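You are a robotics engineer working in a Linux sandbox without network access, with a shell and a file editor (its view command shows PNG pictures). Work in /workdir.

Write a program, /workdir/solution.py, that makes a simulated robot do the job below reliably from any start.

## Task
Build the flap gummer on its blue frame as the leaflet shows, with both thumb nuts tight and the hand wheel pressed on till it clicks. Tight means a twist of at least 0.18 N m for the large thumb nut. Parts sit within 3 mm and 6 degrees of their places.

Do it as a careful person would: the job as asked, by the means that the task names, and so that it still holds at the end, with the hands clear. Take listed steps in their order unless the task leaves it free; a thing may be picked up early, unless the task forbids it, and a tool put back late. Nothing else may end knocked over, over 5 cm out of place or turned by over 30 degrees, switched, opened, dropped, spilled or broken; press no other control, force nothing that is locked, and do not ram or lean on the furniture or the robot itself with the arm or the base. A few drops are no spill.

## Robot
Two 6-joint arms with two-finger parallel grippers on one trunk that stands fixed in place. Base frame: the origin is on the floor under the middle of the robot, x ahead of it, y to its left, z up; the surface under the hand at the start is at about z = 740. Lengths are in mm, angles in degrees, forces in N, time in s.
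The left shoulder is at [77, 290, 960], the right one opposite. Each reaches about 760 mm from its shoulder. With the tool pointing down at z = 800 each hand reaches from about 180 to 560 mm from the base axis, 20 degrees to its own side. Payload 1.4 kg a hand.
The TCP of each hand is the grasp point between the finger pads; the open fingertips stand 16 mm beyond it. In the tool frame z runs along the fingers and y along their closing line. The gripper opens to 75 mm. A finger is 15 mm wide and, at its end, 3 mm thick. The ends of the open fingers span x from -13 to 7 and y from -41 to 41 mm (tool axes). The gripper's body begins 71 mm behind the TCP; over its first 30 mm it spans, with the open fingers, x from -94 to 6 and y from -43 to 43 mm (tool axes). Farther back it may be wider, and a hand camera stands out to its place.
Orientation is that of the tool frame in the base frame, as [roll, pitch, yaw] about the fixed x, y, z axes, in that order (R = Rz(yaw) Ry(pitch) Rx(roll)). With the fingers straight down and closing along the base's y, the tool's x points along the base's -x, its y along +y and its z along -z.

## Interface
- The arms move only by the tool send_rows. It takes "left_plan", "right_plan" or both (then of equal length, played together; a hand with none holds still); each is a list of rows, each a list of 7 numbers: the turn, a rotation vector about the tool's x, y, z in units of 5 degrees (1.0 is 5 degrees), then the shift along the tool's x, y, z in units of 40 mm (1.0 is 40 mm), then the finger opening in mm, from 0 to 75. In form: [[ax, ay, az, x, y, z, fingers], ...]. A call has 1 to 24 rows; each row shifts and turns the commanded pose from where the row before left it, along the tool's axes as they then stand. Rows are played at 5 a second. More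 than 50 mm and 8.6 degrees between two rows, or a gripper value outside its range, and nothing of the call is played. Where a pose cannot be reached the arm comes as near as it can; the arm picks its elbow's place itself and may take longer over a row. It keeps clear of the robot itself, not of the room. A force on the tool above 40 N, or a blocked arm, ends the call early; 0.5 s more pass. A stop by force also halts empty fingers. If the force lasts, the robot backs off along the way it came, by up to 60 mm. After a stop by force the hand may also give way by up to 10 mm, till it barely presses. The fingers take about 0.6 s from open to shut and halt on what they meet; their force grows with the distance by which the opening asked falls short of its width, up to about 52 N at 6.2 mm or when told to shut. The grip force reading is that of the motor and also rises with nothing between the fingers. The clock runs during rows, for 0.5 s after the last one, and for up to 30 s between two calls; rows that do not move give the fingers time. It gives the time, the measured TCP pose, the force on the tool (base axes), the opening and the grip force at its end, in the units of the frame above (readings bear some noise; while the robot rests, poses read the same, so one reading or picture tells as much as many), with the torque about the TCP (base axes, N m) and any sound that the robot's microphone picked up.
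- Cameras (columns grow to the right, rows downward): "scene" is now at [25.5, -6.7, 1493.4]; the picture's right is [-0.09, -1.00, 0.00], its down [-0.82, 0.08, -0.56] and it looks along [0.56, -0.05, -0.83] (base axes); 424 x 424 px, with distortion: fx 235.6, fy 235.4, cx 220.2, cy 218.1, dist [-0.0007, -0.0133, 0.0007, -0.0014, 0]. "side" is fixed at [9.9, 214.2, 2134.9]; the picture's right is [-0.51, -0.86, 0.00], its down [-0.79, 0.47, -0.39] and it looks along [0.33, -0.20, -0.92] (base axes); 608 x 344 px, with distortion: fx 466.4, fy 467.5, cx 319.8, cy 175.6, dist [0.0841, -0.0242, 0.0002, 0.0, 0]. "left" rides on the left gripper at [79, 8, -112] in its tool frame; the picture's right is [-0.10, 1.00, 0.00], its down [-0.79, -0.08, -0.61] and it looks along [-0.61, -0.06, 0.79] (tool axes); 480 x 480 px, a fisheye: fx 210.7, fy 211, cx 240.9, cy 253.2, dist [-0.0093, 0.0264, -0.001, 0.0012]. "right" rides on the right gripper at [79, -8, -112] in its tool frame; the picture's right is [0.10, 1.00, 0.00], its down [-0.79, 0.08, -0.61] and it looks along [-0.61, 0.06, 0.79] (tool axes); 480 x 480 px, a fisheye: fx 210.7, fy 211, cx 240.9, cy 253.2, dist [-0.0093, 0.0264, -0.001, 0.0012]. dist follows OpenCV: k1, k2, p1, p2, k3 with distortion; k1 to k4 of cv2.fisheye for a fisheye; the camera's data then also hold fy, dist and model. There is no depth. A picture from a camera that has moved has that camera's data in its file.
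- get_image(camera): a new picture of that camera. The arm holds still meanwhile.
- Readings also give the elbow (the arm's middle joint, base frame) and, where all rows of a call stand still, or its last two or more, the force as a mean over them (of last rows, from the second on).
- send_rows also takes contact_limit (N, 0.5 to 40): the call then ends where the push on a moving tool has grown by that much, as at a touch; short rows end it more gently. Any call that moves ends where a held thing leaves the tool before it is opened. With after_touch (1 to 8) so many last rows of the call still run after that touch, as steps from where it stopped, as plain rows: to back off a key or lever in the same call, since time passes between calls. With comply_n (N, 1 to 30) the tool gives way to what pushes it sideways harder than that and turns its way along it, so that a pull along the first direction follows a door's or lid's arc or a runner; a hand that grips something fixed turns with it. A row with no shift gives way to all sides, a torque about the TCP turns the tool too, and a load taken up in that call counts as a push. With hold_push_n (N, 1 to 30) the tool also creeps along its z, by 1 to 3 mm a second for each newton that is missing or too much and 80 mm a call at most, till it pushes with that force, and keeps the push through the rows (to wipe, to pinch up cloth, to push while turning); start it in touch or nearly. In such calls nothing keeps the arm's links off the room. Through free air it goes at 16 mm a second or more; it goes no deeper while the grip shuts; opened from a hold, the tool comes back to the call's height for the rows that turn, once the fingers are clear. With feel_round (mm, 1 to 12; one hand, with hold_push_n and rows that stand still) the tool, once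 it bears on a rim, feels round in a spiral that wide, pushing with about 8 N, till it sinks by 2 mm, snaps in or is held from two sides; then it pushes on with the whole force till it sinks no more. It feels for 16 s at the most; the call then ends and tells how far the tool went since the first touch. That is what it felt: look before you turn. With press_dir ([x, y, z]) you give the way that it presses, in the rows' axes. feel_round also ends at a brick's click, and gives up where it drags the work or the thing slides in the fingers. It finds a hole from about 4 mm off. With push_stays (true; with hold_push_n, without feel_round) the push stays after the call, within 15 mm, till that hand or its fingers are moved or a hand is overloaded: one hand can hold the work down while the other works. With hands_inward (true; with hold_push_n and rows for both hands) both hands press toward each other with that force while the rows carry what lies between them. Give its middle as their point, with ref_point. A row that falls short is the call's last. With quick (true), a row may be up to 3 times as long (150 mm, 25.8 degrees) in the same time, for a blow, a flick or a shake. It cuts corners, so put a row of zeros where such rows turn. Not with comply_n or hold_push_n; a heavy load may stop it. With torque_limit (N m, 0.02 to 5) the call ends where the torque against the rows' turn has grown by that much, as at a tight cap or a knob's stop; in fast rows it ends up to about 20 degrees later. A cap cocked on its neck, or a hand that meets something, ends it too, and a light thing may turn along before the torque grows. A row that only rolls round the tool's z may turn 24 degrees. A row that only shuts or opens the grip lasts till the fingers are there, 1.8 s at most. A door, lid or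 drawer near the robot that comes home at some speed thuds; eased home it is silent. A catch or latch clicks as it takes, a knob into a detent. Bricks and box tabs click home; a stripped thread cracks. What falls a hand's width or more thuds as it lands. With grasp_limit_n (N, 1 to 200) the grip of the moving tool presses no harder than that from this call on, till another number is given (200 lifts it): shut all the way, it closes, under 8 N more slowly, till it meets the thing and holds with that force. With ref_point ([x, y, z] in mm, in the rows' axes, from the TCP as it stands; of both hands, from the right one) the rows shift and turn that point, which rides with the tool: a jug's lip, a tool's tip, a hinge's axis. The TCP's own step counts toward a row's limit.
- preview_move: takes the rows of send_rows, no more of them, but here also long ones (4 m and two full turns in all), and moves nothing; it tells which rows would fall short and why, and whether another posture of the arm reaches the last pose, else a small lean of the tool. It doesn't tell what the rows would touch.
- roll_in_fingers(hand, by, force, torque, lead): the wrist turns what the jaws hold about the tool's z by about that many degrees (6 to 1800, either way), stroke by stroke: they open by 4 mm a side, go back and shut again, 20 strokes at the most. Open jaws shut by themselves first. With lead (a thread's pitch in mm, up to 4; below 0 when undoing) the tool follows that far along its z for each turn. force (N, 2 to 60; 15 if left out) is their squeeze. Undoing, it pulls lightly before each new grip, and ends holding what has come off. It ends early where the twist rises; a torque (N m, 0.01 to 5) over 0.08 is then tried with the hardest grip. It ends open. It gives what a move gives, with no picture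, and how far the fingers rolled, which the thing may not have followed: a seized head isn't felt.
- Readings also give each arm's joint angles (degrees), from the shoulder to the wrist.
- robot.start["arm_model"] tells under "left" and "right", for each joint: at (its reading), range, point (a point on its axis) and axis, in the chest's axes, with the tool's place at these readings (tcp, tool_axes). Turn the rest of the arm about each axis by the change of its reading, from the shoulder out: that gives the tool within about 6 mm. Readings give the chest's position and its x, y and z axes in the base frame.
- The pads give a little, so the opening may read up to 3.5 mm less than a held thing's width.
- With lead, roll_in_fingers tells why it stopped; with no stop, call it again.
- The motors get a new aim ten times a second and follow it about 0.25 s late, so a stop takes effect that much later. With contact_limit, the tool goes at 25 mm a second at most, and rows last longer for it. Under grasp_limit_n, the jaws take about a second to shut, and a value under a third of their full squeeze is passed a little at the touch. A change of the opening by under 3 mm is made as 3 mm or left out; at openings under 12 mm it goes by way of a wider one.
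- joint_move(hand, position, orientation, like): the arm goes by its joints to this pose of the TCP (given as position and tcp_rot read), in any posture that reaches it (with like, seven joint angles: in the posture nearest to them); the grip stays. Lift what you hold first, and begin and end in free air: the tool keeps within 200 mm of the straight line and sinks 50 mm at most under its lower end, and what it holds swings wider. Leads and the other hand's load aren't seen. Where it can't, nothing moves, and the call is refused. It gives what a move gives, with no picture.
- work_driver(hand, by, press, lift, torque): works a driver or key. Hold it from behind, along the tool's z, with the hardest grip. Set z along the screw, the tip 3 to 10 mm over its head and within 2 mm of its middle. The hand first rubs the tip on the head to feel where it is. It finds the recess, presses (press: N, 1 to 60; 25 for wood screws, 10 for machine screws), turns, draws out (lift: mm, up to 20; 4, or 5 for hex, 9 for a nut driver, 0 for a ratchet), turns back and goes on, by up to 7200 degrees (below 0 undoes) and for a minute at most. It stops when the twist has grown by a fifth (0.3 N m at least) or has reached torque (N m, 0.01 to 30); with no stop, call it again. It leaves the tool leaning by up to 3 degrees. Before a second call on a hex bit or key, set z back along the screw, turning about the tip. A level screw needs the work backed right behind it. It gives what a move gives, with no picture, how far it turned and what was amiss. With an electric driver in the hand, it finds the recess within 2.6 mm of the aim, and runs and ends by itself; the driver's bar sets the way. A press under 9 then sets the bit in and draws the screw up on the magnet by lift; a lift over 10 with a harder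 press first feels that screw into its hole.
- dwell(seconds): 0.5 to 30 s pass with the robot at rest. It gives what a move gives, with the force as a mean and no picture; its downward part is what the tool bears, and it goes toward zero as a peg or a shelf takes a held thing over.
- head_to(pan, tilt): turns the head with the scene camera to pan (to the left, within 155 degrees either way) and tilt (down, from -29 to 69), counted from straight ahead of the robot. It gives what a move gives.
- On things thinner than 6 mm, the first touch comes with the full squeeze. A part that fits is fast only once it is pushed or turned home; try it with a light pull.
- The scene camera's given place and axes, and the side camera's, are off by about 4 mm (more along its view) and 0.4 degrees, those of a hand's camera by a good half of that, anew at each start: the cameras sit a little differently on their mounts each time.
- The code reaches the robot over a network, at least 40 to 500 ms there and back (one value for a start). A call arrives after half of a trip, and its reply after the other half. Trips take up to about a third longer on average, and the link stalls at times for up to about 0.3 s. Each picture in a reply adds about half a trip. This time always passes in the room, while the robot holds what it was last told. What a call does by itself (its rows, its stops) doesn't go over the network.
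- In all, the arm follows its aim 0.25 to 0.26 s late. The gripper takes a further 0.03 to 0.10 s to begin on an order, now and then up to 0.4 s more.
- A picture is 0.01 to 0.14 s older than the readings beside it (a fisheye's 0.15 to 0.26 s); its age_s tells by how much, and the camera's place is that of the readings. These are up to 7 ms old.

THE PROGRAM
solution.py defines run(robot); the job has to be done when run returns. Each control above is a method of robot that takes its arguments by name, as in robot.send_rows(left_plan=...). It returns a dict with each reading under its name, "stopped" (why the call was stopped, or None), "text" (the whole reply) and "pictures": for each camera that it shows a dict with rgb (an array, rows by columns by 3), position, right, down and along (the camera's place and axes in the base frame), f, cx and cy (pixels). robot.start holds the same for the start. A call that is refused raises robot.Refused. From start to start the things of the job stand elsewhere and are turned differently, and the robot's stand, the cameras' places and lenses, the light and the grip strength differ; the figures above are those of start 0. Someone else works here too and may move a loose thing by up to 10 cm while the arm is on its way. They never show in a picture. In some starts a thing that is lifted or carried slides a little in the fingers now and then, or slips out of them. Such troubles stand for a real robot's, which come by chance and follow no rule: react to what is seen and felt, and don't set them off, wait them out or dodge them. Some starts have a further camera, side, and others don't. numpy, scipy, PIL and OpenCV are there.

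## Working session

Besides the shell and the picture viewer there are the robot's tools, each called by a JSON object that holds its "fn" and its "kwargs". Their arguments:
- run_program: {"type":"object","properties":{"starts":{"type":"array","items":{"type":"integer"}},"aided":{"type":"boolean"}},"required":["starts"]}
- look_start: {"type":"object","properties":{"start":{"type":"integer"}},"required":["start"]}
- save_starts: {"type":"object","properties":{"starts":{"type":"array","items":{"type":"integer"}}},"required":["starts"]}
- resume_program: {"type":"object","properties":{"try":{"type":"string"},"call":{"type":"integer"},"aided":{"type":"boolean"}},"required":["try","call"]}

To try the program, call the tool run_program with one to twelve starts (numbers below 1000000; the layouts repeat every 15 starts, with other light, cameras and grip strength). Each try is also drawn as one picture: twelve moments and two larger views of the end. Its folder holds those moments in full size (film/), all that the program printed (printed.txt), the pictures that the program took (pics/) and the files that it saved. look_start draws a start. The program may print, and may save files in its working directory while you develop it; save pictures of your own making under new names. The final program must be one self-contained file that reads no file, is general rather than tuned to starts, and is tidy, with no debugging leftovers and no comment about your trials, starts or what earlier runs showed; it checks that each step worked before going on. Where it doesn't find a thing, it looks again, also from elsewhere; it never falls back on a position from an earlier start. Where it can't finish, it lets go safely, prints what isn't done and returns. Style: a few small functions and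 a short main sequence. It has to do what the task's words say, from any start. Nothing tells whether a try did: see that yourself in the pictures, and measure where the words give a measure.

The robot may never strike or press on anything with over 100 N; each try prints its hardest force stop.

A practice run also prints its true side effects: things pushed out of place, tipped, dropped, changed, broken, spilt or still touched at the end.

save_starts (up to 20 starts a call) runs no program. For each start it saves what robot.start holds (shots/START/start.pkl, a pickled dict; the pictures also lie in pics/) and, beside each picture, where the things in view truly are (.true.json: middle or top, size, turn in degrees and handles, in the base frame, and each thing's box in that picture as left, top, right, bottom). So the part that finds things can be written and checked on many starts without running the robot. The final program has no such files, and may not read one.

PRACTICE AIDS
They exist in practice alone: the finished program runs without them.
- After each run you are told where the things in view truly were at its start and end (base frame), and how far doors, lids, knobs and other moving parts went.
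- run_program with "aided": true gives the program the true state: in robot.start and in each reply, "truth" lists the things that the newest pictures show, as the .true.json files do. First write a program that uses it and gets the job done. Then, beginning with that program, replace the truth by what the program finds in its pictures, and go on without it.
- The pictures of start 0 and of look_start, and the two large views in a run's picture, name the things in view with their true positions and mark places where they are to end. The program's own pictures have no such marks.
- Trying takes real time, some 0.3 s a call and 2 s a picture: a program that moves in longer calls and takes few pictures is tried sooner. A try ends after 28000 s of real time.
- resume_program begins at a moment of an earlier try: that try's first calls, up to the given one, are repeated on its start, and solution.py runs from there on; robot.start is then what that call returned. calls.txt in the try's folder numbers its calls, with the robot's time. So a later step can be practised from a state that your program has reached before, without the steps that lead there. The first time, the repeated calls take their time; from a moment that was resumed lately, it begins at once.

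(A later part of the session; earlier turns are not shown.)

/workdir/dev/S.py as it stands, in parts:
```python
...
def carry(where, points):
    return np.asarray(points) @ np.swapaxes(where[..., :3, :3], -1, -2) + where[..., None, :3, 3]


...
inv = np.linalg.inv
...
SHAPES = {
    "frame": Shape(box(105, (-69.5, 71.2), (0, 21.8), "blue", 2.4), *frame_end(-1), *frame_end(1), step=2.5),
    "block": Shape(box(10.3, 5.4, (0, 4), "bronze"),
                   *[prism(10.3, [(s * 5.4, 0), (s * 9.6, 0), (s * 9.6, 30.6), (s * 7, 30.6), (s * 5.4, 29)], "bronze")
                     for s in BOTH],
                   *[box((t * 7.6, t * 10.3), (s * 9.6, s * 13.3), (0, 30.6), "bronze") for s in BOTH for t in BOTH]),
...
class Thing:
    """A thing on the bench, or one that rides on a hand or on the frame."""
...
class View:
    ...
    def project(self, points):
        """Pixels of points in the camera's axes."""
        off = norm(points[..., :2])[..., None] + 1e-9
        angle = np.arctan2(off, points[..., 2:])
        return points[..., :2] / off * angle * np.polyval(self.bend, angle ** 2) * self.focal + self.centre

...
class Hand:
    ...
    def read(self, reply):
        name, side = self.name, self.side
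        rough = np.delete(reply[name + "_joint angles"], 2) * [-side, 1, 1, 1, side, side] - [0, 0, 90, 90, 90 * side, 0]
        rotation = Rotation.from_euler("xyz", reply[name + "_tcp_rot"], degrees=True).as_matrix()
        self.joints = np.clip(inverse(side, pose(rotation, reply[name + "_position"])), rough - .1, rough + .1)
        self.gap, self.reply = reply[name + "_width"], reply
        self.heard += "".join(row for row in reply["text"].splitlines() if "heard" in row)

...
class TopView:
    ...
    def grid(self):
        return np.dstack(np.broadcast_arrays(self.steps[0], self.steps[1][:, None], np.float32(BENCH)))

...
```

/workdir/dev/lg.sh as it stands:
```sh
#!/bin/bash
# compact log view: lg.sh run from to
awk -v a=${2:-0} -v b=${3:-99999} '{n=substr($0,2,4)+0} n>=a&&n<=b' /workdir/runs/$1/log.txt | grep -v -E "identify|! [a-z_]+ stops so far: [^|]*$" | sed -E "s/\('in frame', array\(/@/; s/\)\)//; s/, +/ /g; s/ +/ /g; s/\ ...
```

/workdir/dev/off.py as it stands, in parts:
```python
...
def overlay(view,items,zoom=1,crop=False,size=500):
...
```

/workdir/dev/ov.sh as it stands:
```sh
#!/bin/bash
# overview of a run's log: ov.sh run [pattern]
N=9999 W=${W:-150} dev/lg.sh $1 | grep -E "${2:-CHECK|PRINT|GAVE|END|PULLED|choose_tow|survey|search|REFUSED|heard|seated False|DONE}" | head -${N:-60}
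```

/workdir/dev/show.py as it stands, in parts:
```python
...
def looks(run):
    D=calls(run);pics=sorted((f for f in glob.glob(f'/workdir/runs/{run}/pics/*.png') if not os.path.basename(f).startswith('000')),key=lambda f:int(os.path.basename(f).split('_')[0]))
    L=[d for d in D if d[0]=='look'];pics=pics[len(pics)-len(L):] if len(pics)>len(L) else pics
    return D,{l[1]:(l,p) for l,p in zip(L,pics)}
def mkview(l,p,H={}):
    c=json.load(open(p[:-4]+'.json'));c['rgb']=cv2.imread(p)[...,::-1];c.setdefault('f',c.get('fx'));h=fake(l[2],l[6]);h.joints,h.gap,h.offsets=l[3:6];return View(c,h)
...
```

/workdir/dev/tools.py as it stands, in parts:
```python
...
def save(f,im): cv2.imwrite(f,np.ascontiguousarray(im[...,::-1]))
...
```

```bash
cd /workdir; N=400 W=190 dev/lg.sh 020_start32 281 502 | grep -E "NUT|twist|see_nut|dip|along|heard|plan|seated|TROUBLE|enter" | sed 's/ gap / g/' | head -90
```

```text
281 seated True 
281 plan nut 8.8 r w25 t0 c0 [443 -376]>[363 -261] q[17 14 21 -40 -1 72] 
281 plan nut 8.9 r w25 t0 c0 [328 -661]>[363 -261] q[17 14 21 -40 -1 72] 
289 dip 12.8 went 5.2 F [-2.9 0.7 3.0]
289 along sight 0.1
300 dip 16.6 went 4.6 F [-1.7 -0.6 6.7]
300 along sight 0.0
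306 dip 18.1 went 6.5 F [-2.5 -1.3 6.0]
306 along sight 0.4
312 dip 18.3 went 5.8 F [-1.5 0.2 7.2]
312 along sight -0.5
320 dip 20.7 went 8.8 F [-0.5 0.7 7.3]
320 along sight 0.2
327 dip 18.3 went 6.6 F [-1.6 -0.7 6.7]
327 along sight 0.3
335 dip 18.5 went 6.2 F [-2.1 -0.4 5.2]
335 along sight -0.3
340 dip 19.6 went 8.2 F [-2.1 0.0 5.6]
340 along sight 0.6
347 dip 19.2 went 10.5 F [-1.9 0.5 3.9]
347 enter 
347 NUT in [-91.9 36.3 135.7]
349 twist -105 arc 200 short [-0.3 -0.2 0 0.2 -1.4 0.6] T [0.05 0.34 0.06] g24.2 54.2
349 NUT turned [-86.4 34.2 135.4]
351 NUT stroke 47 tilt 12 [10 12.6 22 -34.8 9.9 114.3] [8.4 12.5 22 -34.9 -12 -115.1]
358 see_nut 7.614294047065982 
362 twist -70 arc 230 short [0.2 -0.3 0.2 -0.4 0.1 0.2] T [-0.03 -0.03 -0.02] g25.2 21.2
367 see_nut 7.490856604566716 
370 twist -28 arc 230 short [0.1 -0.4 0.1 -0.1 -0.1 0] T [-0.05 -0.01 0.02] g24.6 19.8
375 see_nut 7.455563542126242 
379 twist 16 arc 230 short [0.1 -0.4 -0.2 0.3 -0.1 -0.1] T [-0.02 0.12 0.04] g25.1 20.6
384 see_nut 5.881175028280381 
388 twist -37 arc 230 short [0.3 -0.6 0.3 -0.2 0.1 -0.1] T [-0.04 0.03 0.03] g25.1 21.3
393 see_nut 4.8003658816459165 
397 twist -119 arc 230 short [-0.1 -0.6 0.8 -0.9 0.4 0.1] T [0.0 -0.01 0.07] g24.4 19.3
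402 see_nut 4.508543256585995 
406 twist -49 arc 230 short [0.1 -0.4 -0.1 0.1 0.1 0.2] T [0.02 0.07 -0.08] g25.2 20.6
411 see_nut 3.0887225925104076 
416 twist 55 arc 230 short [0.2 -0.1 -0.2 0.1 0.4 -0.2] T [-0.08 -0.05 0.03] g24.5 19.7
421 see_nut 2.6023908744243727 
424 twist -9 arc 230 short [0.2 -0.3 -0.1 0 0.3 0] T [-0.02 0.06 0.02] g25.1 18.6
429 see_nut 1.921814433481245 
432 twist 132 arc 230 short [0 -0.3 -0.2 0.7 -1.1 -0.7] T [0.05 -0.17 0.02] g24.5 16.9
437 see_nut 2.5678793549506054 
440 twist 185 arc 230 short [-0.2 -0.5 -0.2 1.6 -3.2 -1] T [0.1 -0.01 0.13] g23.9 14.0
445 see_nut 1.662506250483716 
449 twist 44 arc 230 short [-0.2 -0.5 -0.3 1.9 -3.2 -0.2] T [0.07 -0.06 0.02] g24.2 15.7
454 see_nut 1.7382413543023176 
457 twist 77 arc 230 short [0 -0.5 -0.1 1 -1.6 -0.5] T [0.0 -0.11 -0.01] g24.5 20.5
462 see_nut 1.634421948317481 
465 twist -57 arc 230 short [0.1 -0.7 0 0.3 -0.7 0.1] T [-0.01 -0.16 0.0] g24.6 17.8
470 see_nut 1.403225960012719 
472 twist 178 arc 10 short [0 -0.2 0.2 -0.4 -0.1 -0.8] T [0.02 0.0 0.13] g24.8 30.6
473 twist 286 arc 10 short [0 0 -0.2 -0.1 -0.7 -1.7] T [-0.01 0.04 0.19] g24.4 27.2
474 twist 408 arc 10 short [-0.1 0.2 -0.4 0.1 -0.6 -2.5] T [0.01 0.09 0.31] g24.4 27.8
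475 twist 343 arc 10 short [0 -0.2 0.1 -0.1 -0.4 -1.8] T [-0.04 0.1 0.16] g25.1 30.9
476 twist 217 arc 10 short [-0.3 -0.3 0.2 0.1 -0.3 -1.1] T [-0.03 0.12 0.13] g24.9 30.7
477 twist 294 arc 10 short [-0.2 -0.3 0.2 0.2 -0.4 -1.5] T [0.0 0.16 0.14] g24.4 27.1
478 twist 407 arc 10 short [-0.1 -0.1 -0.1 0.6 -0.6 -2.4] T [-0.06 0.06 0.25] g24.6 29.5
479 twist 281 arc 10 short [-0.1 -0.1 -0.2 0.9 -0.1 -1.7] T [0.06 0.12 0.22] g25.1 31.6
480 twist 100 arc 10 short [-0.1 -0.3 0.1 0.6 0.1 -0.6] T [0.11 0.21 0.07] g24.6 29.3
481 twist 369 arc 10 short [-0.1 -0.4 0.3 0.6 -0.1 -2.1] T [-0.03 0.08 0.17] g24.2 26.6
484 see_nut 1.8595947553513952 
486 twist 473 arc 10 short [0.1 -0.1 0 -0.4 0.2 -2.5] T [0.01 0.02 0.29] g24.9 53.9
487 twist 206 arc 10 short [-0.1 -0.1 0.2 -0.4 -0.3 -1] T [-0.01 0.07 0.1] g24.4 51.9
488 twist 515 arc 10 short [-0.1 -0.1 0.1 -0.4 -0.4 -2.8] T [0.0 -0.08 0.4] g23.9 49.7
489 twist 732 arc 10 short [0 0 0 -0.4 -0.7 -4] T [-0.02 0.19 0.55] g24.1 51.0
490 twist 537 arc 10 short [-0.2 0.1 -0.2 0.3 -0.5 -3.2] T [0.01 0.07 0.44] g24.8 54.1
491 twist 296 arc 10 short [-0.3 -0.3 0.3 0.2 -0.4 -1.5] T [-0.04 0.38 0.23] g24.8 53.5
492 twist 310 arc 10 short [-0.1 -0.3 0.3 0.3 -0.5 -1.6] T [-0.09 -0.18 0.1] g23.9 49.9
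493 twist 767 arc 10 short [-0.2 -0.2 0.2 0.4 -0.8 -4.3] T [-0.23 -0.01 0.6] g24.4 51.8
494 twist 503 arc 10 short [-0.1 0 -0.2 1.2 -0.5 -3] T [0.05 0.04 0.37] g24.9 54.3
495 twist 206 arc 10 short [-0.2 -0.1 -0.1 0.8 0.2 -1.3] T [-0.1 0.0 0.09] g24.6 52.8
498 see_nut 1.476242652576616 
502 seated True 
```

```bash
cd /workdir; N=400 W=190 dev/lg.sh 020_start32 281 312 | cut -c1-150; cat dev/show.py
```

```text
281 fit frame 0.59 moved [0.1 -0.2 0 -0.6 -0.1 -0.3] z 0.6 
281 fit buffer 0.58 moved [0.3 -0.7 0 0.2 0.7 0.7] @[-0.7 -0.3 0 -89.3 35.2 117.1] TRUE [-88.9 36.1] foot 119 tilt 0
281 seated True 
281 CHECKPOINT 12
281 plan nut 8.8 r w25 t0 c0 [443 -376]>[363 -261] q[17 14 21 -40 -1 72] 
281 plan nut 8.9 r w25 t0 c0 [328 -661]>[363 -261] q[17 14 21 -40 -1 72] 
284 fit nut 0.73 moved [0.2 0 0 0.5 -1.4 -0.2] z -0.2 
286 fit nut 0.63 moved [1 0.4 0 0 -0.7 1] z 0.8 
288 settle 1 calls left [0.2 0.1 0.1 0.3 0.2 0]
289 dip 12.8 went 5.2 F [-2.9 0.7 3.0]
289 along sight 0.1
290 grip 0 -> 24.5 53.7 z 17.6 F [0.4 0.5 -0.8]
291 pick True 
294 fit nut 0.80 moved [0.1 3.6 0 -1.4 -0.1 -0] @[0.4 3.2 -0.1 -91 34.6 171.7] 
294 fit frame 0.53 moved [-0.2 -0.2 -0.1 0.5 -1 -1.4] z -0.8 
296 lower off [-0.1 0.1 0.1 0.5 -0.9 1.1] 
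297 fit nut 0.80 moved [0.1 0.4 0 -0.1 -0.1 -0] @[0.3 0.4 -0.1 -90.8 34.6 144.9] 
297 fit frame 0.52 moved [0.1 0.3 -0.2 -0.2 -0.2 0.4] z -0.5 
299 settle 2 calls left [-0.2 -1.1 -0.8 0.1 -0.2 0]
300 dip 16.6 went 4.6 F [-1.7 -0.6 6.7]
300 along sight 0.0
301 lower off [-0.1 0.1 -0.2 1.4 1.1 0.2] 
302 fit nut 0.80 moved [0 0 0 0 0 -0] @[0.1 0.1 0.2 -91.1 36.8 145.7] 
302 fit frame 0.54 moved [0 0.1 -0.1 -0.8 -0.1 0.4] z -0.1 
305 settle 3 calls left [0 -0.8 -0.9 0.3 0.4 0]
306 dip 18.1 went 6.5 F [-2.5 -1.3 6.0]
306 along sight 0.4
307 lower off [-0.2 0.3 0.3 0.5 -0.4 0.5] 
308 fit nut 0.78 moved [0 0.2 0 0 0.1 -0] @[0.3 0.4 -0.3 -90.7 35.3 145.5] 
308 fit frame 0.54 moved [0.2 -0.1 0.2 1.4 0.5 -0.2] z -0.3 
310 settle 2 calls left [-0.2 -0.9 0.4 -0.1 0.3 0]
311 fit nut 0.78 moved [0.1 0.1 0 0 0 -0] @[-0.3 -0.4 -0.4 -88.8 33.5 145] 
311 fit frame 0.54 moved [-0.2 -0.2 0.1 0.4 -0.5 0.1] z -0.2 
311 settle 0 calls left [0.1 -1.2 0.5 0.2 0.2 0]
312 dip 18.3 went 5.8 F [-1.5 0.2 7.2]
312 along sight -0.5
# show.py RUN n... : overlays of the fits at these calls -> /tmp/o.png ; env C=0 no crop, K=kind
from replay import *
import sys,json,os
def looks(run):
    D=calls(run);pics=sorted((f for f in glob.glob(f'/workdir/runs/{run}/pics/*.png') if not os.path.basename(f).startswith('000')),key=lambda f:int(os.path.basename(f).split('_')[0]))
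    L=[d for d in D if d[0]=='look'];pics=pics[len(pics)-len(L):] if len(pics)>len(L) else pics
    return D,{l[1]:(l,p) for l,p in zip(L,pics)}
def mkview(l,p,H={}):
    c=json.load(open(p[:-4]+'.json'));c['rgb']=cv2.imread(p)[...,::-1];c.setdefault('f',c.get('fx'));h=fake(l[2],l[6]);h.joints,h.gap,h.offsets=l[3:6];return View(c,h)
if __name__=='__main__':
    D,L=looks(sys.argv[1]);ims=[];size=int(os.environ.get('S',480))
    for n in map(int,sys.argv[2:]):
        n=max(k for k in L if k<=n);v=mkview(*L[n]);F={d[7]:d for d in D if d[0]=='fit' and d[1]==n and d[7]==os.environ.get('K',d[7])}
        im=overlay(v,[(SHAPES[k],d[9],[Thing(*t) for t in d[12]]) for k,d in F.items()],size/480,os.environ.get('C','1')=='1',size).copy();cv2.putText(im,str(n),(5,20),0,.7,(255,255,0),2);ims.append(im)
    save('/tmp/o.png',grid(ims,int(os.environ.get('G',3))))
```

```bash
cd /workdir; cat > dev/zoom.py <<'E'
# zoom.py RUN n... : fixed window around the fingers, with (O=1) or without overlays
from show import *
D,L=looks(sys.argv[1]);ims=[];R=int(os.environ.get('R',60));S_=int(os.environ.get('S',480))
for n in map(int,sys.argv[2:]):
    n=max(k for k in L if k<=n);v=mkview(*L[n]);F={d[7]:d for d in D if d[0]=='fit' and d[1]==n}
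    k=os.environ.get('K');c=v.project(carry(inv(v.pose)@F[k][9],SHAPES[k].middle))[0] if k in F else v.project(carry(inv(v.hand.mount),[[0,0,14]]))[0]
    z=S_/2/R
    for items in ([[(SHAPES[k],d[9],[Thing(*t) for t in d[12]]) for k,d in F.items()]] if os.environ.get('O','1')=='1' else [[]] if os.environ.get('O')=='0' else [[],[(SHAPES[k],d[9],[Thing(*t) for t in d[12]]) for k,d in F.items()]]):
        im=overlay(v,items,z)[::-1,::-1];im=cv2.getRectSubPix(np.ascontiguousarray(im),(S_,S_),tuple(float(x) for x in (c+.5)*z))[::-1,::-1].copy();cv2.putText(im,str(n),(5,20),0,.7,(255,255,0),2);ims.append(im)
save('/tmp/o.png',grid(ims,int(os.environ.get('G',3))))
E
O=2 G=4 S=400 R=50 ./py dev/zoom.py 020_start32 297 346 358 470
```

```text
(no output)
```

View /tmp/o.png

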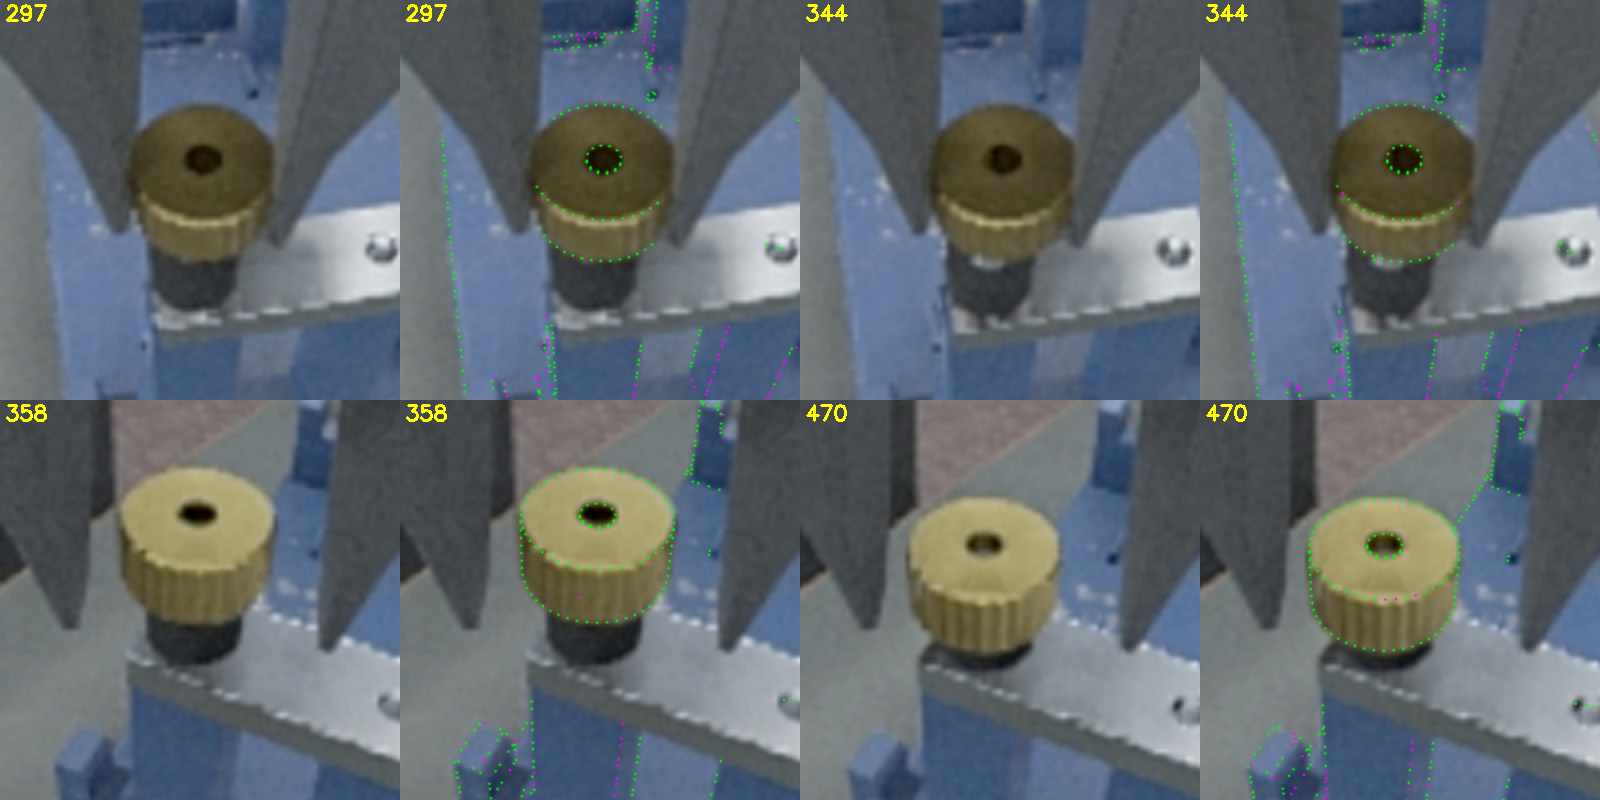

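```bash
cd /workdir; cat dev/t_dips.py dev/replay.py; for s in 38 37 35 33 43; do echo "== $s"; W=130 dev/ov.sh 020_start$s "PRINT|GAVE|END|PULLED|choose_tow|survey|REFUSED|heard|seated False|DONE"; done | grep -v "^78 \|^116 \|^156 "
```

```text
# where each dip ended (estimated), with the true offset from the seat
from replay import *
import re,sys
np.set_printoptions(precision=1,suppress=True,linewidth=200)
for run in sum([sorted(glob.glob(f'runs/{r}_*')) for r in sys.argv[2:]],[]):
    run=run[5:];D=calls(run);TR={};dips=[];L=open(f'runs/{run}/log.txt').read().split('\n')
    for l,nx in zip(L,L[1:]):
        m=re.match(r'\[ *(\d+) .*fit (.+?) \d\.\d\d moved.*TRUE \[ *(\S+) +(\S+) *\] foot (\S+) tilt (\S+)',l)
        if m: TR[int(m[1]),m[2]]=np.array([float(x) for x in m.groups()[2:]])
        m=re.match(r'\[ *(\d+) .*dip (\S+) went',l)
        if m: dips.append((int(m[1]),'enter ' in nx and 'TROUBLE' not in nx))
    C={d[1]:d for d in D if d[0]=='call'}
    for n,ok in dips:
        fs=[d for d in D if d[0]=='fit' and d[1]<n];fr=[d for d in fs if d[7]=='frame'][-1][9];d=[d for d in fs if d[7]!='frame'][-1];k=d[7]
        if k not in sys.argv[1].split(','): continue
        h=fake(d[2],d[6]);h.offsets=d[5];tool=h.tool_at(d[3]);loc=inv(tool)@d[9];rel=inv(fr)@d[9];mid=carry(rel,SHAPES[k].middle)[0];ray=unit(mid-(inv(fr)@tool@d[6])[:3,3]);hz=unit(ray[:2]);B=np.array([hz,[-hz[1],hz[0]]])
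        t=TR.get((d[1],k));e=np.r_[B@(t[:2]-mid[:2]),t[2]-carry(rel,SHAPES[k].corners)[:,2].min()] if t is not None else None
        p=(inv(fr)@h.tool_at(joints(C[n][4],d[2]))@loc)[:3,3];seat=min((s[:3,3] for kk,s in STEPS if kk==k),key=lambda s:norm(s-p))
        print(run[-2:],n,k,'OK ' if ok else 'no ','view %.0f'%np.degrees(np.arccos(-ray[2])),'end off',B@(p-seat)[:2],'z %.1f'%p[2],'true-est',e)
# reconstruct aims and joints from a run's dump
from off import *
def calls(run):
    f=open(f'/workdir/runs/{run}/dump.pkl','rb');D=[]
    while 1:
        try:D.append(pickle.load(f))
        except EOFError:break
    return D
def joints(r,name):
    h=Hand.__new__(Hand);h.name=name;h.side=1 if name=='left' else -1;h.read(r);return h.joints
def trace(run,name):
    side=1 if name=='left' else -1;cmd=None;out=[]
    for d in calls(run):
        if d[0]!='call' or d[2]=='get_image': continue
        _,n,fn,k,r=d;aims=[]
        if fn=='joint_move' and k['hand']==name:
            cmd=pose(Rotation.from_euler('xyz',k['orientation'],degrees=True).as_matrix(),k['position']);aims=[inverse(side,cmd)]
        elif fn=='send_rows' and name+'_plan' in k and cmd is not None:
            for row in k[name+'_plan']:
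                cmd=cmd@nudge(np.array(row[:6])*[5,5,5,40,40,40]);aims.append(inverse(side,cmd))
        if aims: out.append((n,fn,np.array(aims),joints(r,name),r))
    return out
if __name__=='__main__':
    import sys
    T=trace(sys.argv[1],sys.argv[2]);lo,hi=int(sys.argv[3]),int(sys.argv[4])
    for (_,_,_,q0,_),(n,fn,A,q,r) in zip(T,T[1:]):
        if lo<=n<=hi: print(f'{n:4d} {len(A):2d} lead',(A[-2]-q0) if len(A)>1 else '','moved',q-q0,'rest',A[-1]-q)
== 38
== 37
84 survey 21 missing [] offsets [-2.3 -0.1 -1 -4 -1.3 0.9] [-3 -0.1 0.1 2.3 -0.4 2.8] cpu26
84 choose_tow [599 -217 -9] > [418 -31 -81] n 3 cost 15 way ['nut' 'wiper' 'block' 'trough'] cpu12
133 PRINT the trough is not where it was; trying again
183 PULLED [599 -217 -9] want [531 -166 -37] got [534 -187 -45] pin off [4.7 -9.9]
183 choose_tow [534 -187 -45] > [415 -31 -83] n 2 cost 9 way [] cpu6
202 PULLED [534 -187 -45] want [443 -124 -61] got [451 -145 -63] pin off [10.4 -17.5]
202 choose_tow [451 -145 -63] > [406 -30 -91] n 2 cost 8 way [] cpu7
222 PULLED [451 -145 -63] want [453 -90 -83] got [445 -97 -87] pin off [-1.3 -2.4]
222 choose_tow [445 -97 -87] > [408 -28 -93] n 1 cost 5 way [] 
239 PULLED [445 -97 -87] want [408 -28 -93] got [413 -48 -101] pin off [17.4 -13.2]
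239 choose_tow [413 -48 -101] > [399 -29 -91] n 1 cost 5 way [] cpu5
258 PULLED [413 -48 -101] want [399 -29 -91] got [408 -38 -89] pin off [9.6 -5.7]
258 choose_tow [408 -38 -89] > [408 -38 -89] n 0 cost 1 way [] 
323 PRINT the block sticks on its way down; trying again
402 PRINT the block sticks on its way down; trying again
== 35
90 survey 21 missing [] offsets [-0.8 0 -0.8 0.1 -0.3 -1.8] [-0.7 -0.3 0 1.5 -1.5 -0.3] cpu35
90 choose_tow [566 -67 -176] > [456 -59 123] n 2 cost 11 way ['block' 'block' 'buffer'] 
170 PULLED [566 -67 -176] want [509 -15 154] got [508 -37 148] pin off [1.4 -11.8]
170 choose_tow [508 -37 148] > [451 -74 116] n 1 cost 6 way ['nut'] 
183 PRINT the right arm was stopped: stopped in row 7 (right hand): the held thing left the tool; the commanded pose is now the me
211 PULLED [508 -37 148] want [451 -74 116] got [478 -96 108] pin off [12.2 -21.6]
211 choose_tow [478 -96 108] > [453 -64 107] n 1 cost 5 way ['nut'] cpu5
225 PULLED [478 -96 108] want [453 -64 107] got [456 -82 101] pin off [8 -6.5]
225 choose_tow [456 -82 101] > [456 -82 101] n 0 cost 3 way ['fence' 'nut'] 
== 33
88 survey 21 missing [] offsets [1.8 -0.1 0.2 2.5 -2.1 -2.6] [0.4 -0.4 -0.2 0.5 1 -0.3] cpu31
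88 choose_tow [542 3 14] > [403 7 74] n 2 cost 10 way ['block' 'cap' 'block'] 
164 PULLED [542 3 14] want [473 24 44] got [498 42 42] pin off [28.9 17.7]
164 choose_tow [498 42 42] > [428 28 73] n 1 cost 5 way [] 
184 PULLED [498 42 42] want [428 28 73] got [435 57 81] pin off [-3.7 27]
184 choose_tow [435 57 81] > [435 57 81] n 0 cost 1 way ['trough'] 
== 43
163 PRINT the wheel is not where it was; trying again
193 PULLED [495 -1 66] want [422 -20 75] got [434 -7 79] pin off [8.6 18]
193 choose_tow [434 -7 79] > [434 -7 79] n 0 cost 2 way ['wheel'] 
```

```bash
cd /workdir; python3 - <<'E'
s=open('dev/t_dips.py').read()
s=s.replace("""    for l,nx in zip(L,L[1:]):""","""    L=[l for l in L if 'stops so far' not in l]
    for l,nx in zip(L,L[1:]):""").replace("d=[d for d in fs if d[7]!='frame'][-1];k=d[7]","d=[d for d in fs if d[7]!='frame'][-1];k=d[7]\n        if fs[-1][7]!='frame': continue")
open('dev/t_dips.py','w').write(s)
E
./py dev/t_dips.py cap,buffer,fence,nut 020
```

```text
Traceback (most recent call last):
  File "/workdir/dev/t_dips.py", line 15, in <module>
    fs=[d for d in D if d[0]=='fit' and d[1]<n];fr=[d for d in fs if d[7]=='frame'][-1][9];d=[d for d in fs if d[7]!='frame'][-1];k=d[7]
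                                                   ~~~~~~~~~~~~~~~~~~~~~~~~~~~~~~~~^^^^
IndexError: list index out of range
```

```bash
cd /workdir; grep -h "along sight" -B1 runs/020_start*/log.txt | grep -A1 -E "dip 1[0-5]" | grep along | awk '{print $NF}' | tr '\n' ' '; echo; N=400 W=170 dev/lg.sh 020_start69 95 215 | grep -v -E "settle|lower|fit frame" | head -70
```

```text
1.5 2.2 0.8 1.2 0.7 1.2 0.7 0.6 0.1 2.1 3.0 1.4 0.0 0.2 2.8 0.4 3.3 1.9 1.7 2.3 0.7 -1.7 
95 survey 21 missing [] offsets [0.1 -0.4 0.2 1.1 -0.7 2.2] [-1.6 -0.5 0.8 2.6 1.9 0.6] cpu29
95 CHECKPOINT 8
95 plan cap 9.0 l w22 t0 c0 [394 241]>[365 469] q[31 30 3 -34 1 12] 
95 plan cap 18.8 l w22 t30 c0 [618 165]>[460 160] q[-26 46 3 -53 31 83] || l w22 t0 c0 [460 160]>[365 469] q[31 30 3 -34 1 12] 
98 fit cap 0.78 moved [0.2 -0.2 0.1 0.2 -2.3 -0.5] z -0.5 
100 fit cap 0.68 moved [0.6 0 0 -0.7 0 0.2] z -0.3 
103 dip 14.2 went 4.8 F [-1.9 -0.2 6.2]
103 along sight 1.9
104 grip 0 -> 21.2 53.9 z 17.8 F [0.2 -0.9 0.8]
105 pick True 
106 ! send_rows heard: thud | stopped in row 7 (left hand): the held thing left the tool; the commanded pose is now the measured one
107 mount TROUBLE the left arm was stopped: stopped in row 7 (left hand): the held thing left the tool; the commanded pose is now the measured one
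107 PRINT the left arm was stopped: stopped in row 7 (left hand): the held thing left the tool; the commanded pose is now the measured one; trying again
108 grip 0 -> 0.0 41.5 z 189.4 F [1.5 0.2 0.5]
109 grip 20 -> 20.0 0.1 z 189.3 F [1.0 0.8 -0.2]
116 search 21 missing [] offsets [0.1 -0.4 0.2 1.1 -0.7 2.2] [-1.6 -0.5 0.8 2.6 1.9 0.6] 
116 recover 
116 plan cap 18.8 l w22 t30 c0 [618 165]>[472 200] q[-21 45 6 -57 30 77] || l w22 t0 c0 [472 200]>[365 469] q[31 30 3 -34 1 12] 
116 plan cap 9.0 l w22 t0 c0 [406 230]>[365 469] q[31 30 3 -34 1 12] 
119 fit cap 0.77 moved [-0.3 -0.1 -0.1 1.4 2.5 -0.1] z -0.1 
121 fit cap 0.65 moved [-0.2 0 0 0.5 0.5 -0.1] z -0.2 
124 dip 14.6 went 5.4 F [-1.1 0.1 5.3]
124 along sight 1.7
125 grip 0 -> 21.2 54.0 z 17.8 F [-0.5 0.4 0.4]
126 pick True 
130 fit cap 0.44 moved [-0.5 0 -0.6 0 0.5 -0] @[-0.5 0.8 -0.8 -92.5 15.1 168.1] TRUE [-91.9 17.8] foot 165 tilt 1
130 fit cap 0.49 moved [1 0.1 -0.1 0.1 -0.6 -0] @[1 0.8 -0.4 -92.3 19.1 168.1] TRUE [-91.9 17.8] foot 165 tilt 1
130 fit cap 0.25 moved [-1.1 -0.2 -0.2 -0.3 -0.2 -0] @[-1.1 0.6 -0.4 -92.8 9.5 168.1] TRUE [-91.9 17.8] foot 165 tilt 1
130 fit cap 0.44 moved [-0.3 0 -0.6 0 0.6 -0] @[-0.3 0.8 -0.8 -92.5 15.3 167.9] TRUE [-91.9 17.8] foot 165 tilt 1
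130 fit cap 0.33 moved [3.5 0.1 0.4 0.5 -0.6 0] @[15.6 0.7 0.1 -92.1 15.6 167.8] TRUE [-91.9 17.8] foot 165 tilt 1
130 fit cap 0.49 moved [3.8 -0.1 -1 0.1 3.8 -0] @[-8.2 0.5 -1.1 -92.4 17 167.9] TRUE [-91.9 17.8] foot 165 tilt 1
134 fit cap 0.52 moved [1 0 -0.2 0.2 0.4 -0] @[1.1 -0.4 -0.3 -90.3 16 146.8] TRUE [-90.5 12.2] foot 142 tilt 9
138 dip 20.4 went 11.4 F [-3.2 -1.4 2.6]
138 along sight 3.2
140 fit cap 0.54 moved [-2.4 -0.2 -0.7 -0.1 0 -0] @[-2.4 -0.3 -0.9 -90.1 14.8 146] TRUE [-89.8 15.7] foot 138 tilt 8
144 fit cap 0.52 moved [0.2 -0.1 0.8 0.4 0.1 -0] @[-1.3 0.5 1.1 -89.1 17 145.8] TRUE [-88.4 17.1] foot 138 tilt 9
146 dip 18.2 went 5.9 F [-2.5 -1.8 5.1]
146 along sight -0.3
148 fit cap 0.52 moved [0.2 0.2 0.6 0.3 0 -0] @[0 0.3 0.6 -89.3 15.8 146.1] TRUE [-88.4 15.7] foot 138 tilt 10
151 fit cap 0.53 moved [-0.1 0.1 0.5 0 0 0] @[0.3 0.7 0 -89.3 18.9 146.1] TRUE [-89.8 18.5] foot 138 tilt 10
152 dip 19.4 went 7.0 F [-2.5 -1.9 5.4]
152 along sight -0.4
154 fit cap 0.49 moved [0.6 0 -0.1 -0.1 0.1 0] @[0.6 0 -0.2 -89.7 14.7 146.5] TRUE [-89.8 14.3] foot 139 tilt 10
156 dip 19.1 went 17.1 F [-1.5 -1.6 -1.9]
156 enter 
158 fit cap 0.44 moved [1.4 0.2 -0.4 -0.1 0.5 0] @[1.4 0.1 -0.5 -90.1 15.2 127.3] TRUE [-89.8 14.3] foot 120 tilt 9
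158 fit cap 0.50 moved [1.6 0.4 -0.9 0.1 -4.5 -0] @[1.7 0.3 -1 -89.9 15.3 127.3] TRUE [-89.8 14.3] foot 120 tilt 9
158 fit cap 0.34 moved [7.8 0 -0.6 -0.4 2.8 -0] @[7.8 -0.1 -0.7 -90.4 12.6 127.3] TRUE [-89.8 14.3] foot 120 tilt 9
158 fit cap 0.45 moved [1.8 0.3 -0.5 -0.1 0.7 0] @[1.9 0.2 -0.6 -90.1 15.5 127.1] TRUE [-89.8 14.3] foot 120 tilt 9
158 fit cap 0.48 moved [7.8 0.1 -0.5 -0.1 3 -0] @[19.8 0 -0.6 -90.1 18.6 128] TRUE [-89.8 14.3] foot 120 tilt 9
158 fit cap 0.36 moved [6 0.2 -0.4 -0.1 -1.6 0] @[-6 0.1 -0.5 -90.1 12.3 127.8] TRUE [-89.8 14.3] foot 120 tilt 9
165 fit cap 0.51 moved [-0.1 0.3 -0.4 0.1 -0.1 0] @[1.4 -0.5 -0.5 -89.8 15.7 128] TRUE [-90.5 15] foot 120 tilt 9
172 dip 18.7 went 12.1 F [1.3 0.2 3.0]
172 enter 
174 fit cap 0.49 moved [-7.6 0 0.3 -0.2 0.1 -0] @[-7.5 0.1 -0.1 -89.3 15.9 111.9] TRUE [-90.5 15] foot 110 tilt 0
181 fit cap 0.48 moved [-0.8 0 0.1 0.2 -0.2 -0] @[-0.5 -0.1 0.8 -90.3 15.7 115.3] TRUE [-89.8 14.3] foot 110 tilt 7
184 fit cap 0.42 moved [-2 -0.2 0.3 -0.6 -3.6 -0] @[-2.5 0 0.1 -89.5 12 112.1] TRUE [-89.8 15.7] foot 110 tilt 0
184 fit cap 0.33 moved [-1.1 -0.2 -0.2 -0.4 -1.7 -0] @[-1.6 -0.1 -0.4 -89.4 19 112.1] TRUE [-89.8 15.7] foot 110 tilt 0
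184 fit cap 0.41 moved [-1.9 -0.1 0 -0.6 1.3 0] @[-2.4 0 -0.1 -89.4 12 112.1] TRUE [-89.8 15.7] foot 110 tilt 0
184 fit cap 0.41 moved [-1.8 -0.1 0.2 -0.6 -3.4 -0] @[-2.3 0 0.1 -89.5 12.2 111.9] TRUE [-89.8 15.7] foot 110 tilt 0
184 fit cap 0.43 moved [3.2 -0.4 -0.3 -0.5 2.9 0] @[14.7 0 -0.3 -89.4 19.4 113] TRUE [-89.8 15.7] foot 110 tilt 0
184 fit cap 0.38 moved [4.8 -0.2 -0.4 -0.2 1.6 0] @[-7.7 -0.2 -0.6 -89.1 16.2 111.7] TRUE [-89.8 15.7] foot 110 tilt 0
191 fit cap 0.44 moved [0.1 0 0.2 0 -0.1 -0] @[-2.6 -0.2 -0.1 -90.4 12.1 112.7] TRUE [-89.8 15.7] foot 110 tilt 0
191 fit cap 0.38 moved [-5 0 0 -0.1 -0.9 0] @[-7.7 -0.2 -0.4 -90.5 16.3 112.5] TRUE [-89.8 15.7] foot 110 tilt 0
191 fit cap 0.45 moved [1 0.1 0.3 0 4.7 -0] @[-1.7 -0.1 -0.1 -90.4 11.9 112.7] TRUE [-89.8 15.7] foot 110 tilt 0
191 fit cap 0.45 moved [1.1 0.1 0.2 0 0 -0] @[-1.6 -0.1 -0.2 -90.4 12.2 112.5] TRUE [-89.8 15.7] foot 110 tilt 0
191 fit cap 0.25 moved [3.8 0.1 -0.5 0.1 0.2 0] @[13.1 0 -0.7 -90.3 13.4 112.3] TRUE [-89.8 15.7] foot 110 tilt 0
191 fit cap 0.36 moved [6.8 -0.1 0 0 5.5 0] @[-7.9 -0.4 -0.4 -90.4 16.7 112] TRUE [-89.8 15.7] foot 110 tilt 0
199 fit cap 0.46 moved [0.9 -0.3 0.7 -0.3 -0.8 0] @[1.1 -0.5 0.9 -91 11.4 112.5] TRUE [-90.5 15] foot 110 tilt 3
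199 fit cap 0.37 moved [2.4 0 0 -0.2 3.1 -0] @[2.5 -0.3 0.2 -91 20.3 112.5] TRUE [-90.5 15] foot 110 tilt 3
```

```bash
cd /workdir; python3 - <<'E'
s=open('dev/t_dips.py').read()
s=s.replace("""fs=[d for d in D if d[0]=='fit' and d[1]<n];fr=""","""fs=[d for d in D if d[0]=='fit' and d[1]<n]
        if fs[-1][7]!='frame': continue
        fr=""").replace("d=[d for d in fs if d[7]!='frame'][-1];","last=[d for d in fs if d[7]!='frame' and d[1]==fs[-1][1]];d=max(last,key=lambda d:d[10]+.04*(d is last[0]));")
open('dev/t_dips.py','w').write(s)
E
./py dev/t_dips.py cap,buffer,fence,nut 020 | grep -v "^69"; ./py dev/t_dips.py block 020 | awk '{print $1,$2,$4,$6,$9,$10,$11,$12,$13,$14,$15,$16,$17,$18,$19}' | head -40
```

```text
Traceback (most recent call last):
  File "/workdir/dev/t_dips.py", line 22, in <module>
    p=(inv(fr)@h.tool_at(joints(C[n][4],d[2]))@loc)[:3,3];seat=min((s[:3,3] for kk,s in STEPS if kk==k),key=lambda s:norm(s-p))
                         ~~~~~~^^^^^^^^^^^^^^
  File "/workdir/dev/replay.py", line 10, in joints
    h=Hand.__new__(Hand);h.name=name;h.side=1 if name=='left' else -1;h.read(r);return h.joints
                                                                      ~~~~~~^^^
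  File "/workdir/dev/S.py", line 575, in read
    self.heard += "".join(row for row in reply["text"].splitlines() if "heard" in row)
    ^^^^^^^^^^
AttributeError: 'Hand' object has no attribute 'heard'. Did you mean: 'read'?
Traceback (most recent call last):
  File "/workdir/dev/t_dips.py", line 22, in <module>
    p=(inv(fr)@h.tool_at(joints(C[n][4],d[2]))@loc)[:3,3];seat=min((s[:3,3] for kk,s in STEPS if kk==k),key=lambda s:norm(s-p))
                         ~~~~~~^^^^^^^^^^^^^^
  File "/workdir/dev/replay.py", line 10, in joints
    h=Hand.__new__(Hand);h.name=name;h.side=1 if name=='left' else -1;h.read(r);return h.joints
                                                                      ~~~~~~^^^
  File "/workdir/dev/S.py", line 575, in read
    self.heard += "".join(row for row in reply["text"].splitlines() if "heard" in row)
    ^^^^^^^^^^
AttributeError: 'Hand' object has no attribute 'heard'. Did you mean: 'read'?
```

```bash
cd /workdir; sed -i "s/else -1;h.read(r)/else -1;h.heard='';h.read({**r,'text':''})/" dev/replay.py; ./py dev/t_dips.py cap,buffer,fence,nut 020 | grep -v "^69"; ./py dev/t_dips.py block 020 | sed -E 's/ +/ /g; s/block //' | head -40
```

```text
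32 242 cap OK  view 34 end off [-2.9  0.9] z 125.1 true-est [0.3 0.3 1. ]
32 251 cap OK  view 34 end off [-2.3  0.5] z 110.4 true-est [ 0.  -0.2  0.6]
32 276 buffer OK  view 37 end off [-2.2  0.8] z 126.4 true-est [-0.7 -0.1 -0.8]
32 300 nut no  view 38 end off [ 0.5 -0.4] z 139.0 true-est None
32 306 nut no  view 38 end off [0.3 0.5] z 138.6 true-est None
32 312 nut no  view 38 end off [ 1.4 -0.1] z 139.5 true-est None
32 320 nut no  view 38 end off [-1.3 -0.5] z 138.8 true-est None
32 327 nut no  view 38 end off [-0.3  1.4] z 138.7 true-est None
32 335 nut no  view 38 end off [ 0.3 -1.8] z 139.3 true-est None
32 340 nut no  view 39 end off [2.9 0.1] z 138.4 true-est None
32 347 nut OK  view 38 end off [-2.   0.4] z 135.7 true-est None
38 342 cap no  view 54 end off [1.3 0.8] z 139.8 true-est [ 2.2 -0.  -1.9]
38 353 cap no  view 53 end off [1.4 1.5] z 138.6 true-est [ 0.7 -0.6  0. ]
38 362 cap no  view 54 end off [2.2 0.1] z 138.5 true-est [ 1.4  0.1 -0.5]
38 368 cap OK  view 53 end off [-1.4  0.1] z 130.1 true-est [ 2.  -0.7 -0.5]
38 377 cap OK  view 54 end off [-1.8 -0.4] z 111.3 true-est [ 2.7 -0.7 -1.1]
33 202 OK view 51 end off [ 0.2 -0.3] z 97.6 true-est [-1.6 -0.4 1.4]
33 226 OK view 44 end off [0.1 0.3] z 96.9 true-est [-1. -0.5 1.7]
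33 375 OK view 44 end off [-0.2 -0.8] z 95.6 true-est [-1. -0. 0.6]
35 242 OK view 42 end off [-0.5 0.5] z 96.1 true-est [-1.2 0.3 1.2]
35 276 OK view 50 end off [-0.1 0.4] z 95.6 true-est [ 0.7 -0. 0.9]
35 340 OK view 59 end off [ 0.2 -0.7] z 97.0 true-est [-0.2 0.5 1.8]
35 369 no view 90 end off [-0.7 -0.3] z 104.7 true-est [1.2 0.2 1. ]
35 377 no view 90 end off [1.3 0.6] z 106.4 true-est [ 1. -0.3 1.2]
35 382 no view 91 end off [1.7 0.1] z 105.0 true-est [ 0.7 -0.1 0.7]
35 394 no view 90 end off [1. 0.4] z 102.3 true-est [-0.3 0.1 0.5]
35 407 no view 89 end off [3.1 4.6] z 108.3 true-est [-0.2 -0.1 0.2]
35 416 OK view 89 end off [ 0.1 -0.5] z 96.8 true-est [0.7 0.4 0.5]
37 279 OK view 64 end off [ 0.2 -0.3] z 97.4 true-est [0. 0.3 1.7]
37 354 OK view 64 end off [-0.3 -1.7] z 98.9 true-est [ 1.4 -0.1 0.3]
37 439 OK view 64 end off [-1.3 -0.5] z 96.8 true-est [0. 0.1 1.1]
38 174 OK view 61 end off [ 0.4 -0.1] z 98.3 true-est [-1.6 -0.1 0.3]
38 206 no view 41 end off [0. 0.3] z 104.8 true-est [-2. 0.3 1.4]
38 214 OK view 43 end off [1. 0.3] z 95.6 true-est [-1.6 -0.4 2.3]
43 212 OK view 43 end off [0.3 0. ] z 96.6 true-est [-2. 0.1 2.5]
43 239 OK view 41 end off [0.2 0.4] z 97.3 true-est [-1.5 -0. 2.2]
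```

```bash
cd /workdir; sed -i 's/F={d\[7\]:d for d in D if d\[0\]==.fit. and d\[1\]==n}/F={d[7]:d for d in sorted((d for d in D if d[0]=="fit" and d[1]==n),key=lambda d:d[10])}/' dev/zoom.py; O=2 G=4 S=400 R=75 ./py dev/zoom.py 020_start69 130 148 184 191
```

```text
(no output)
```

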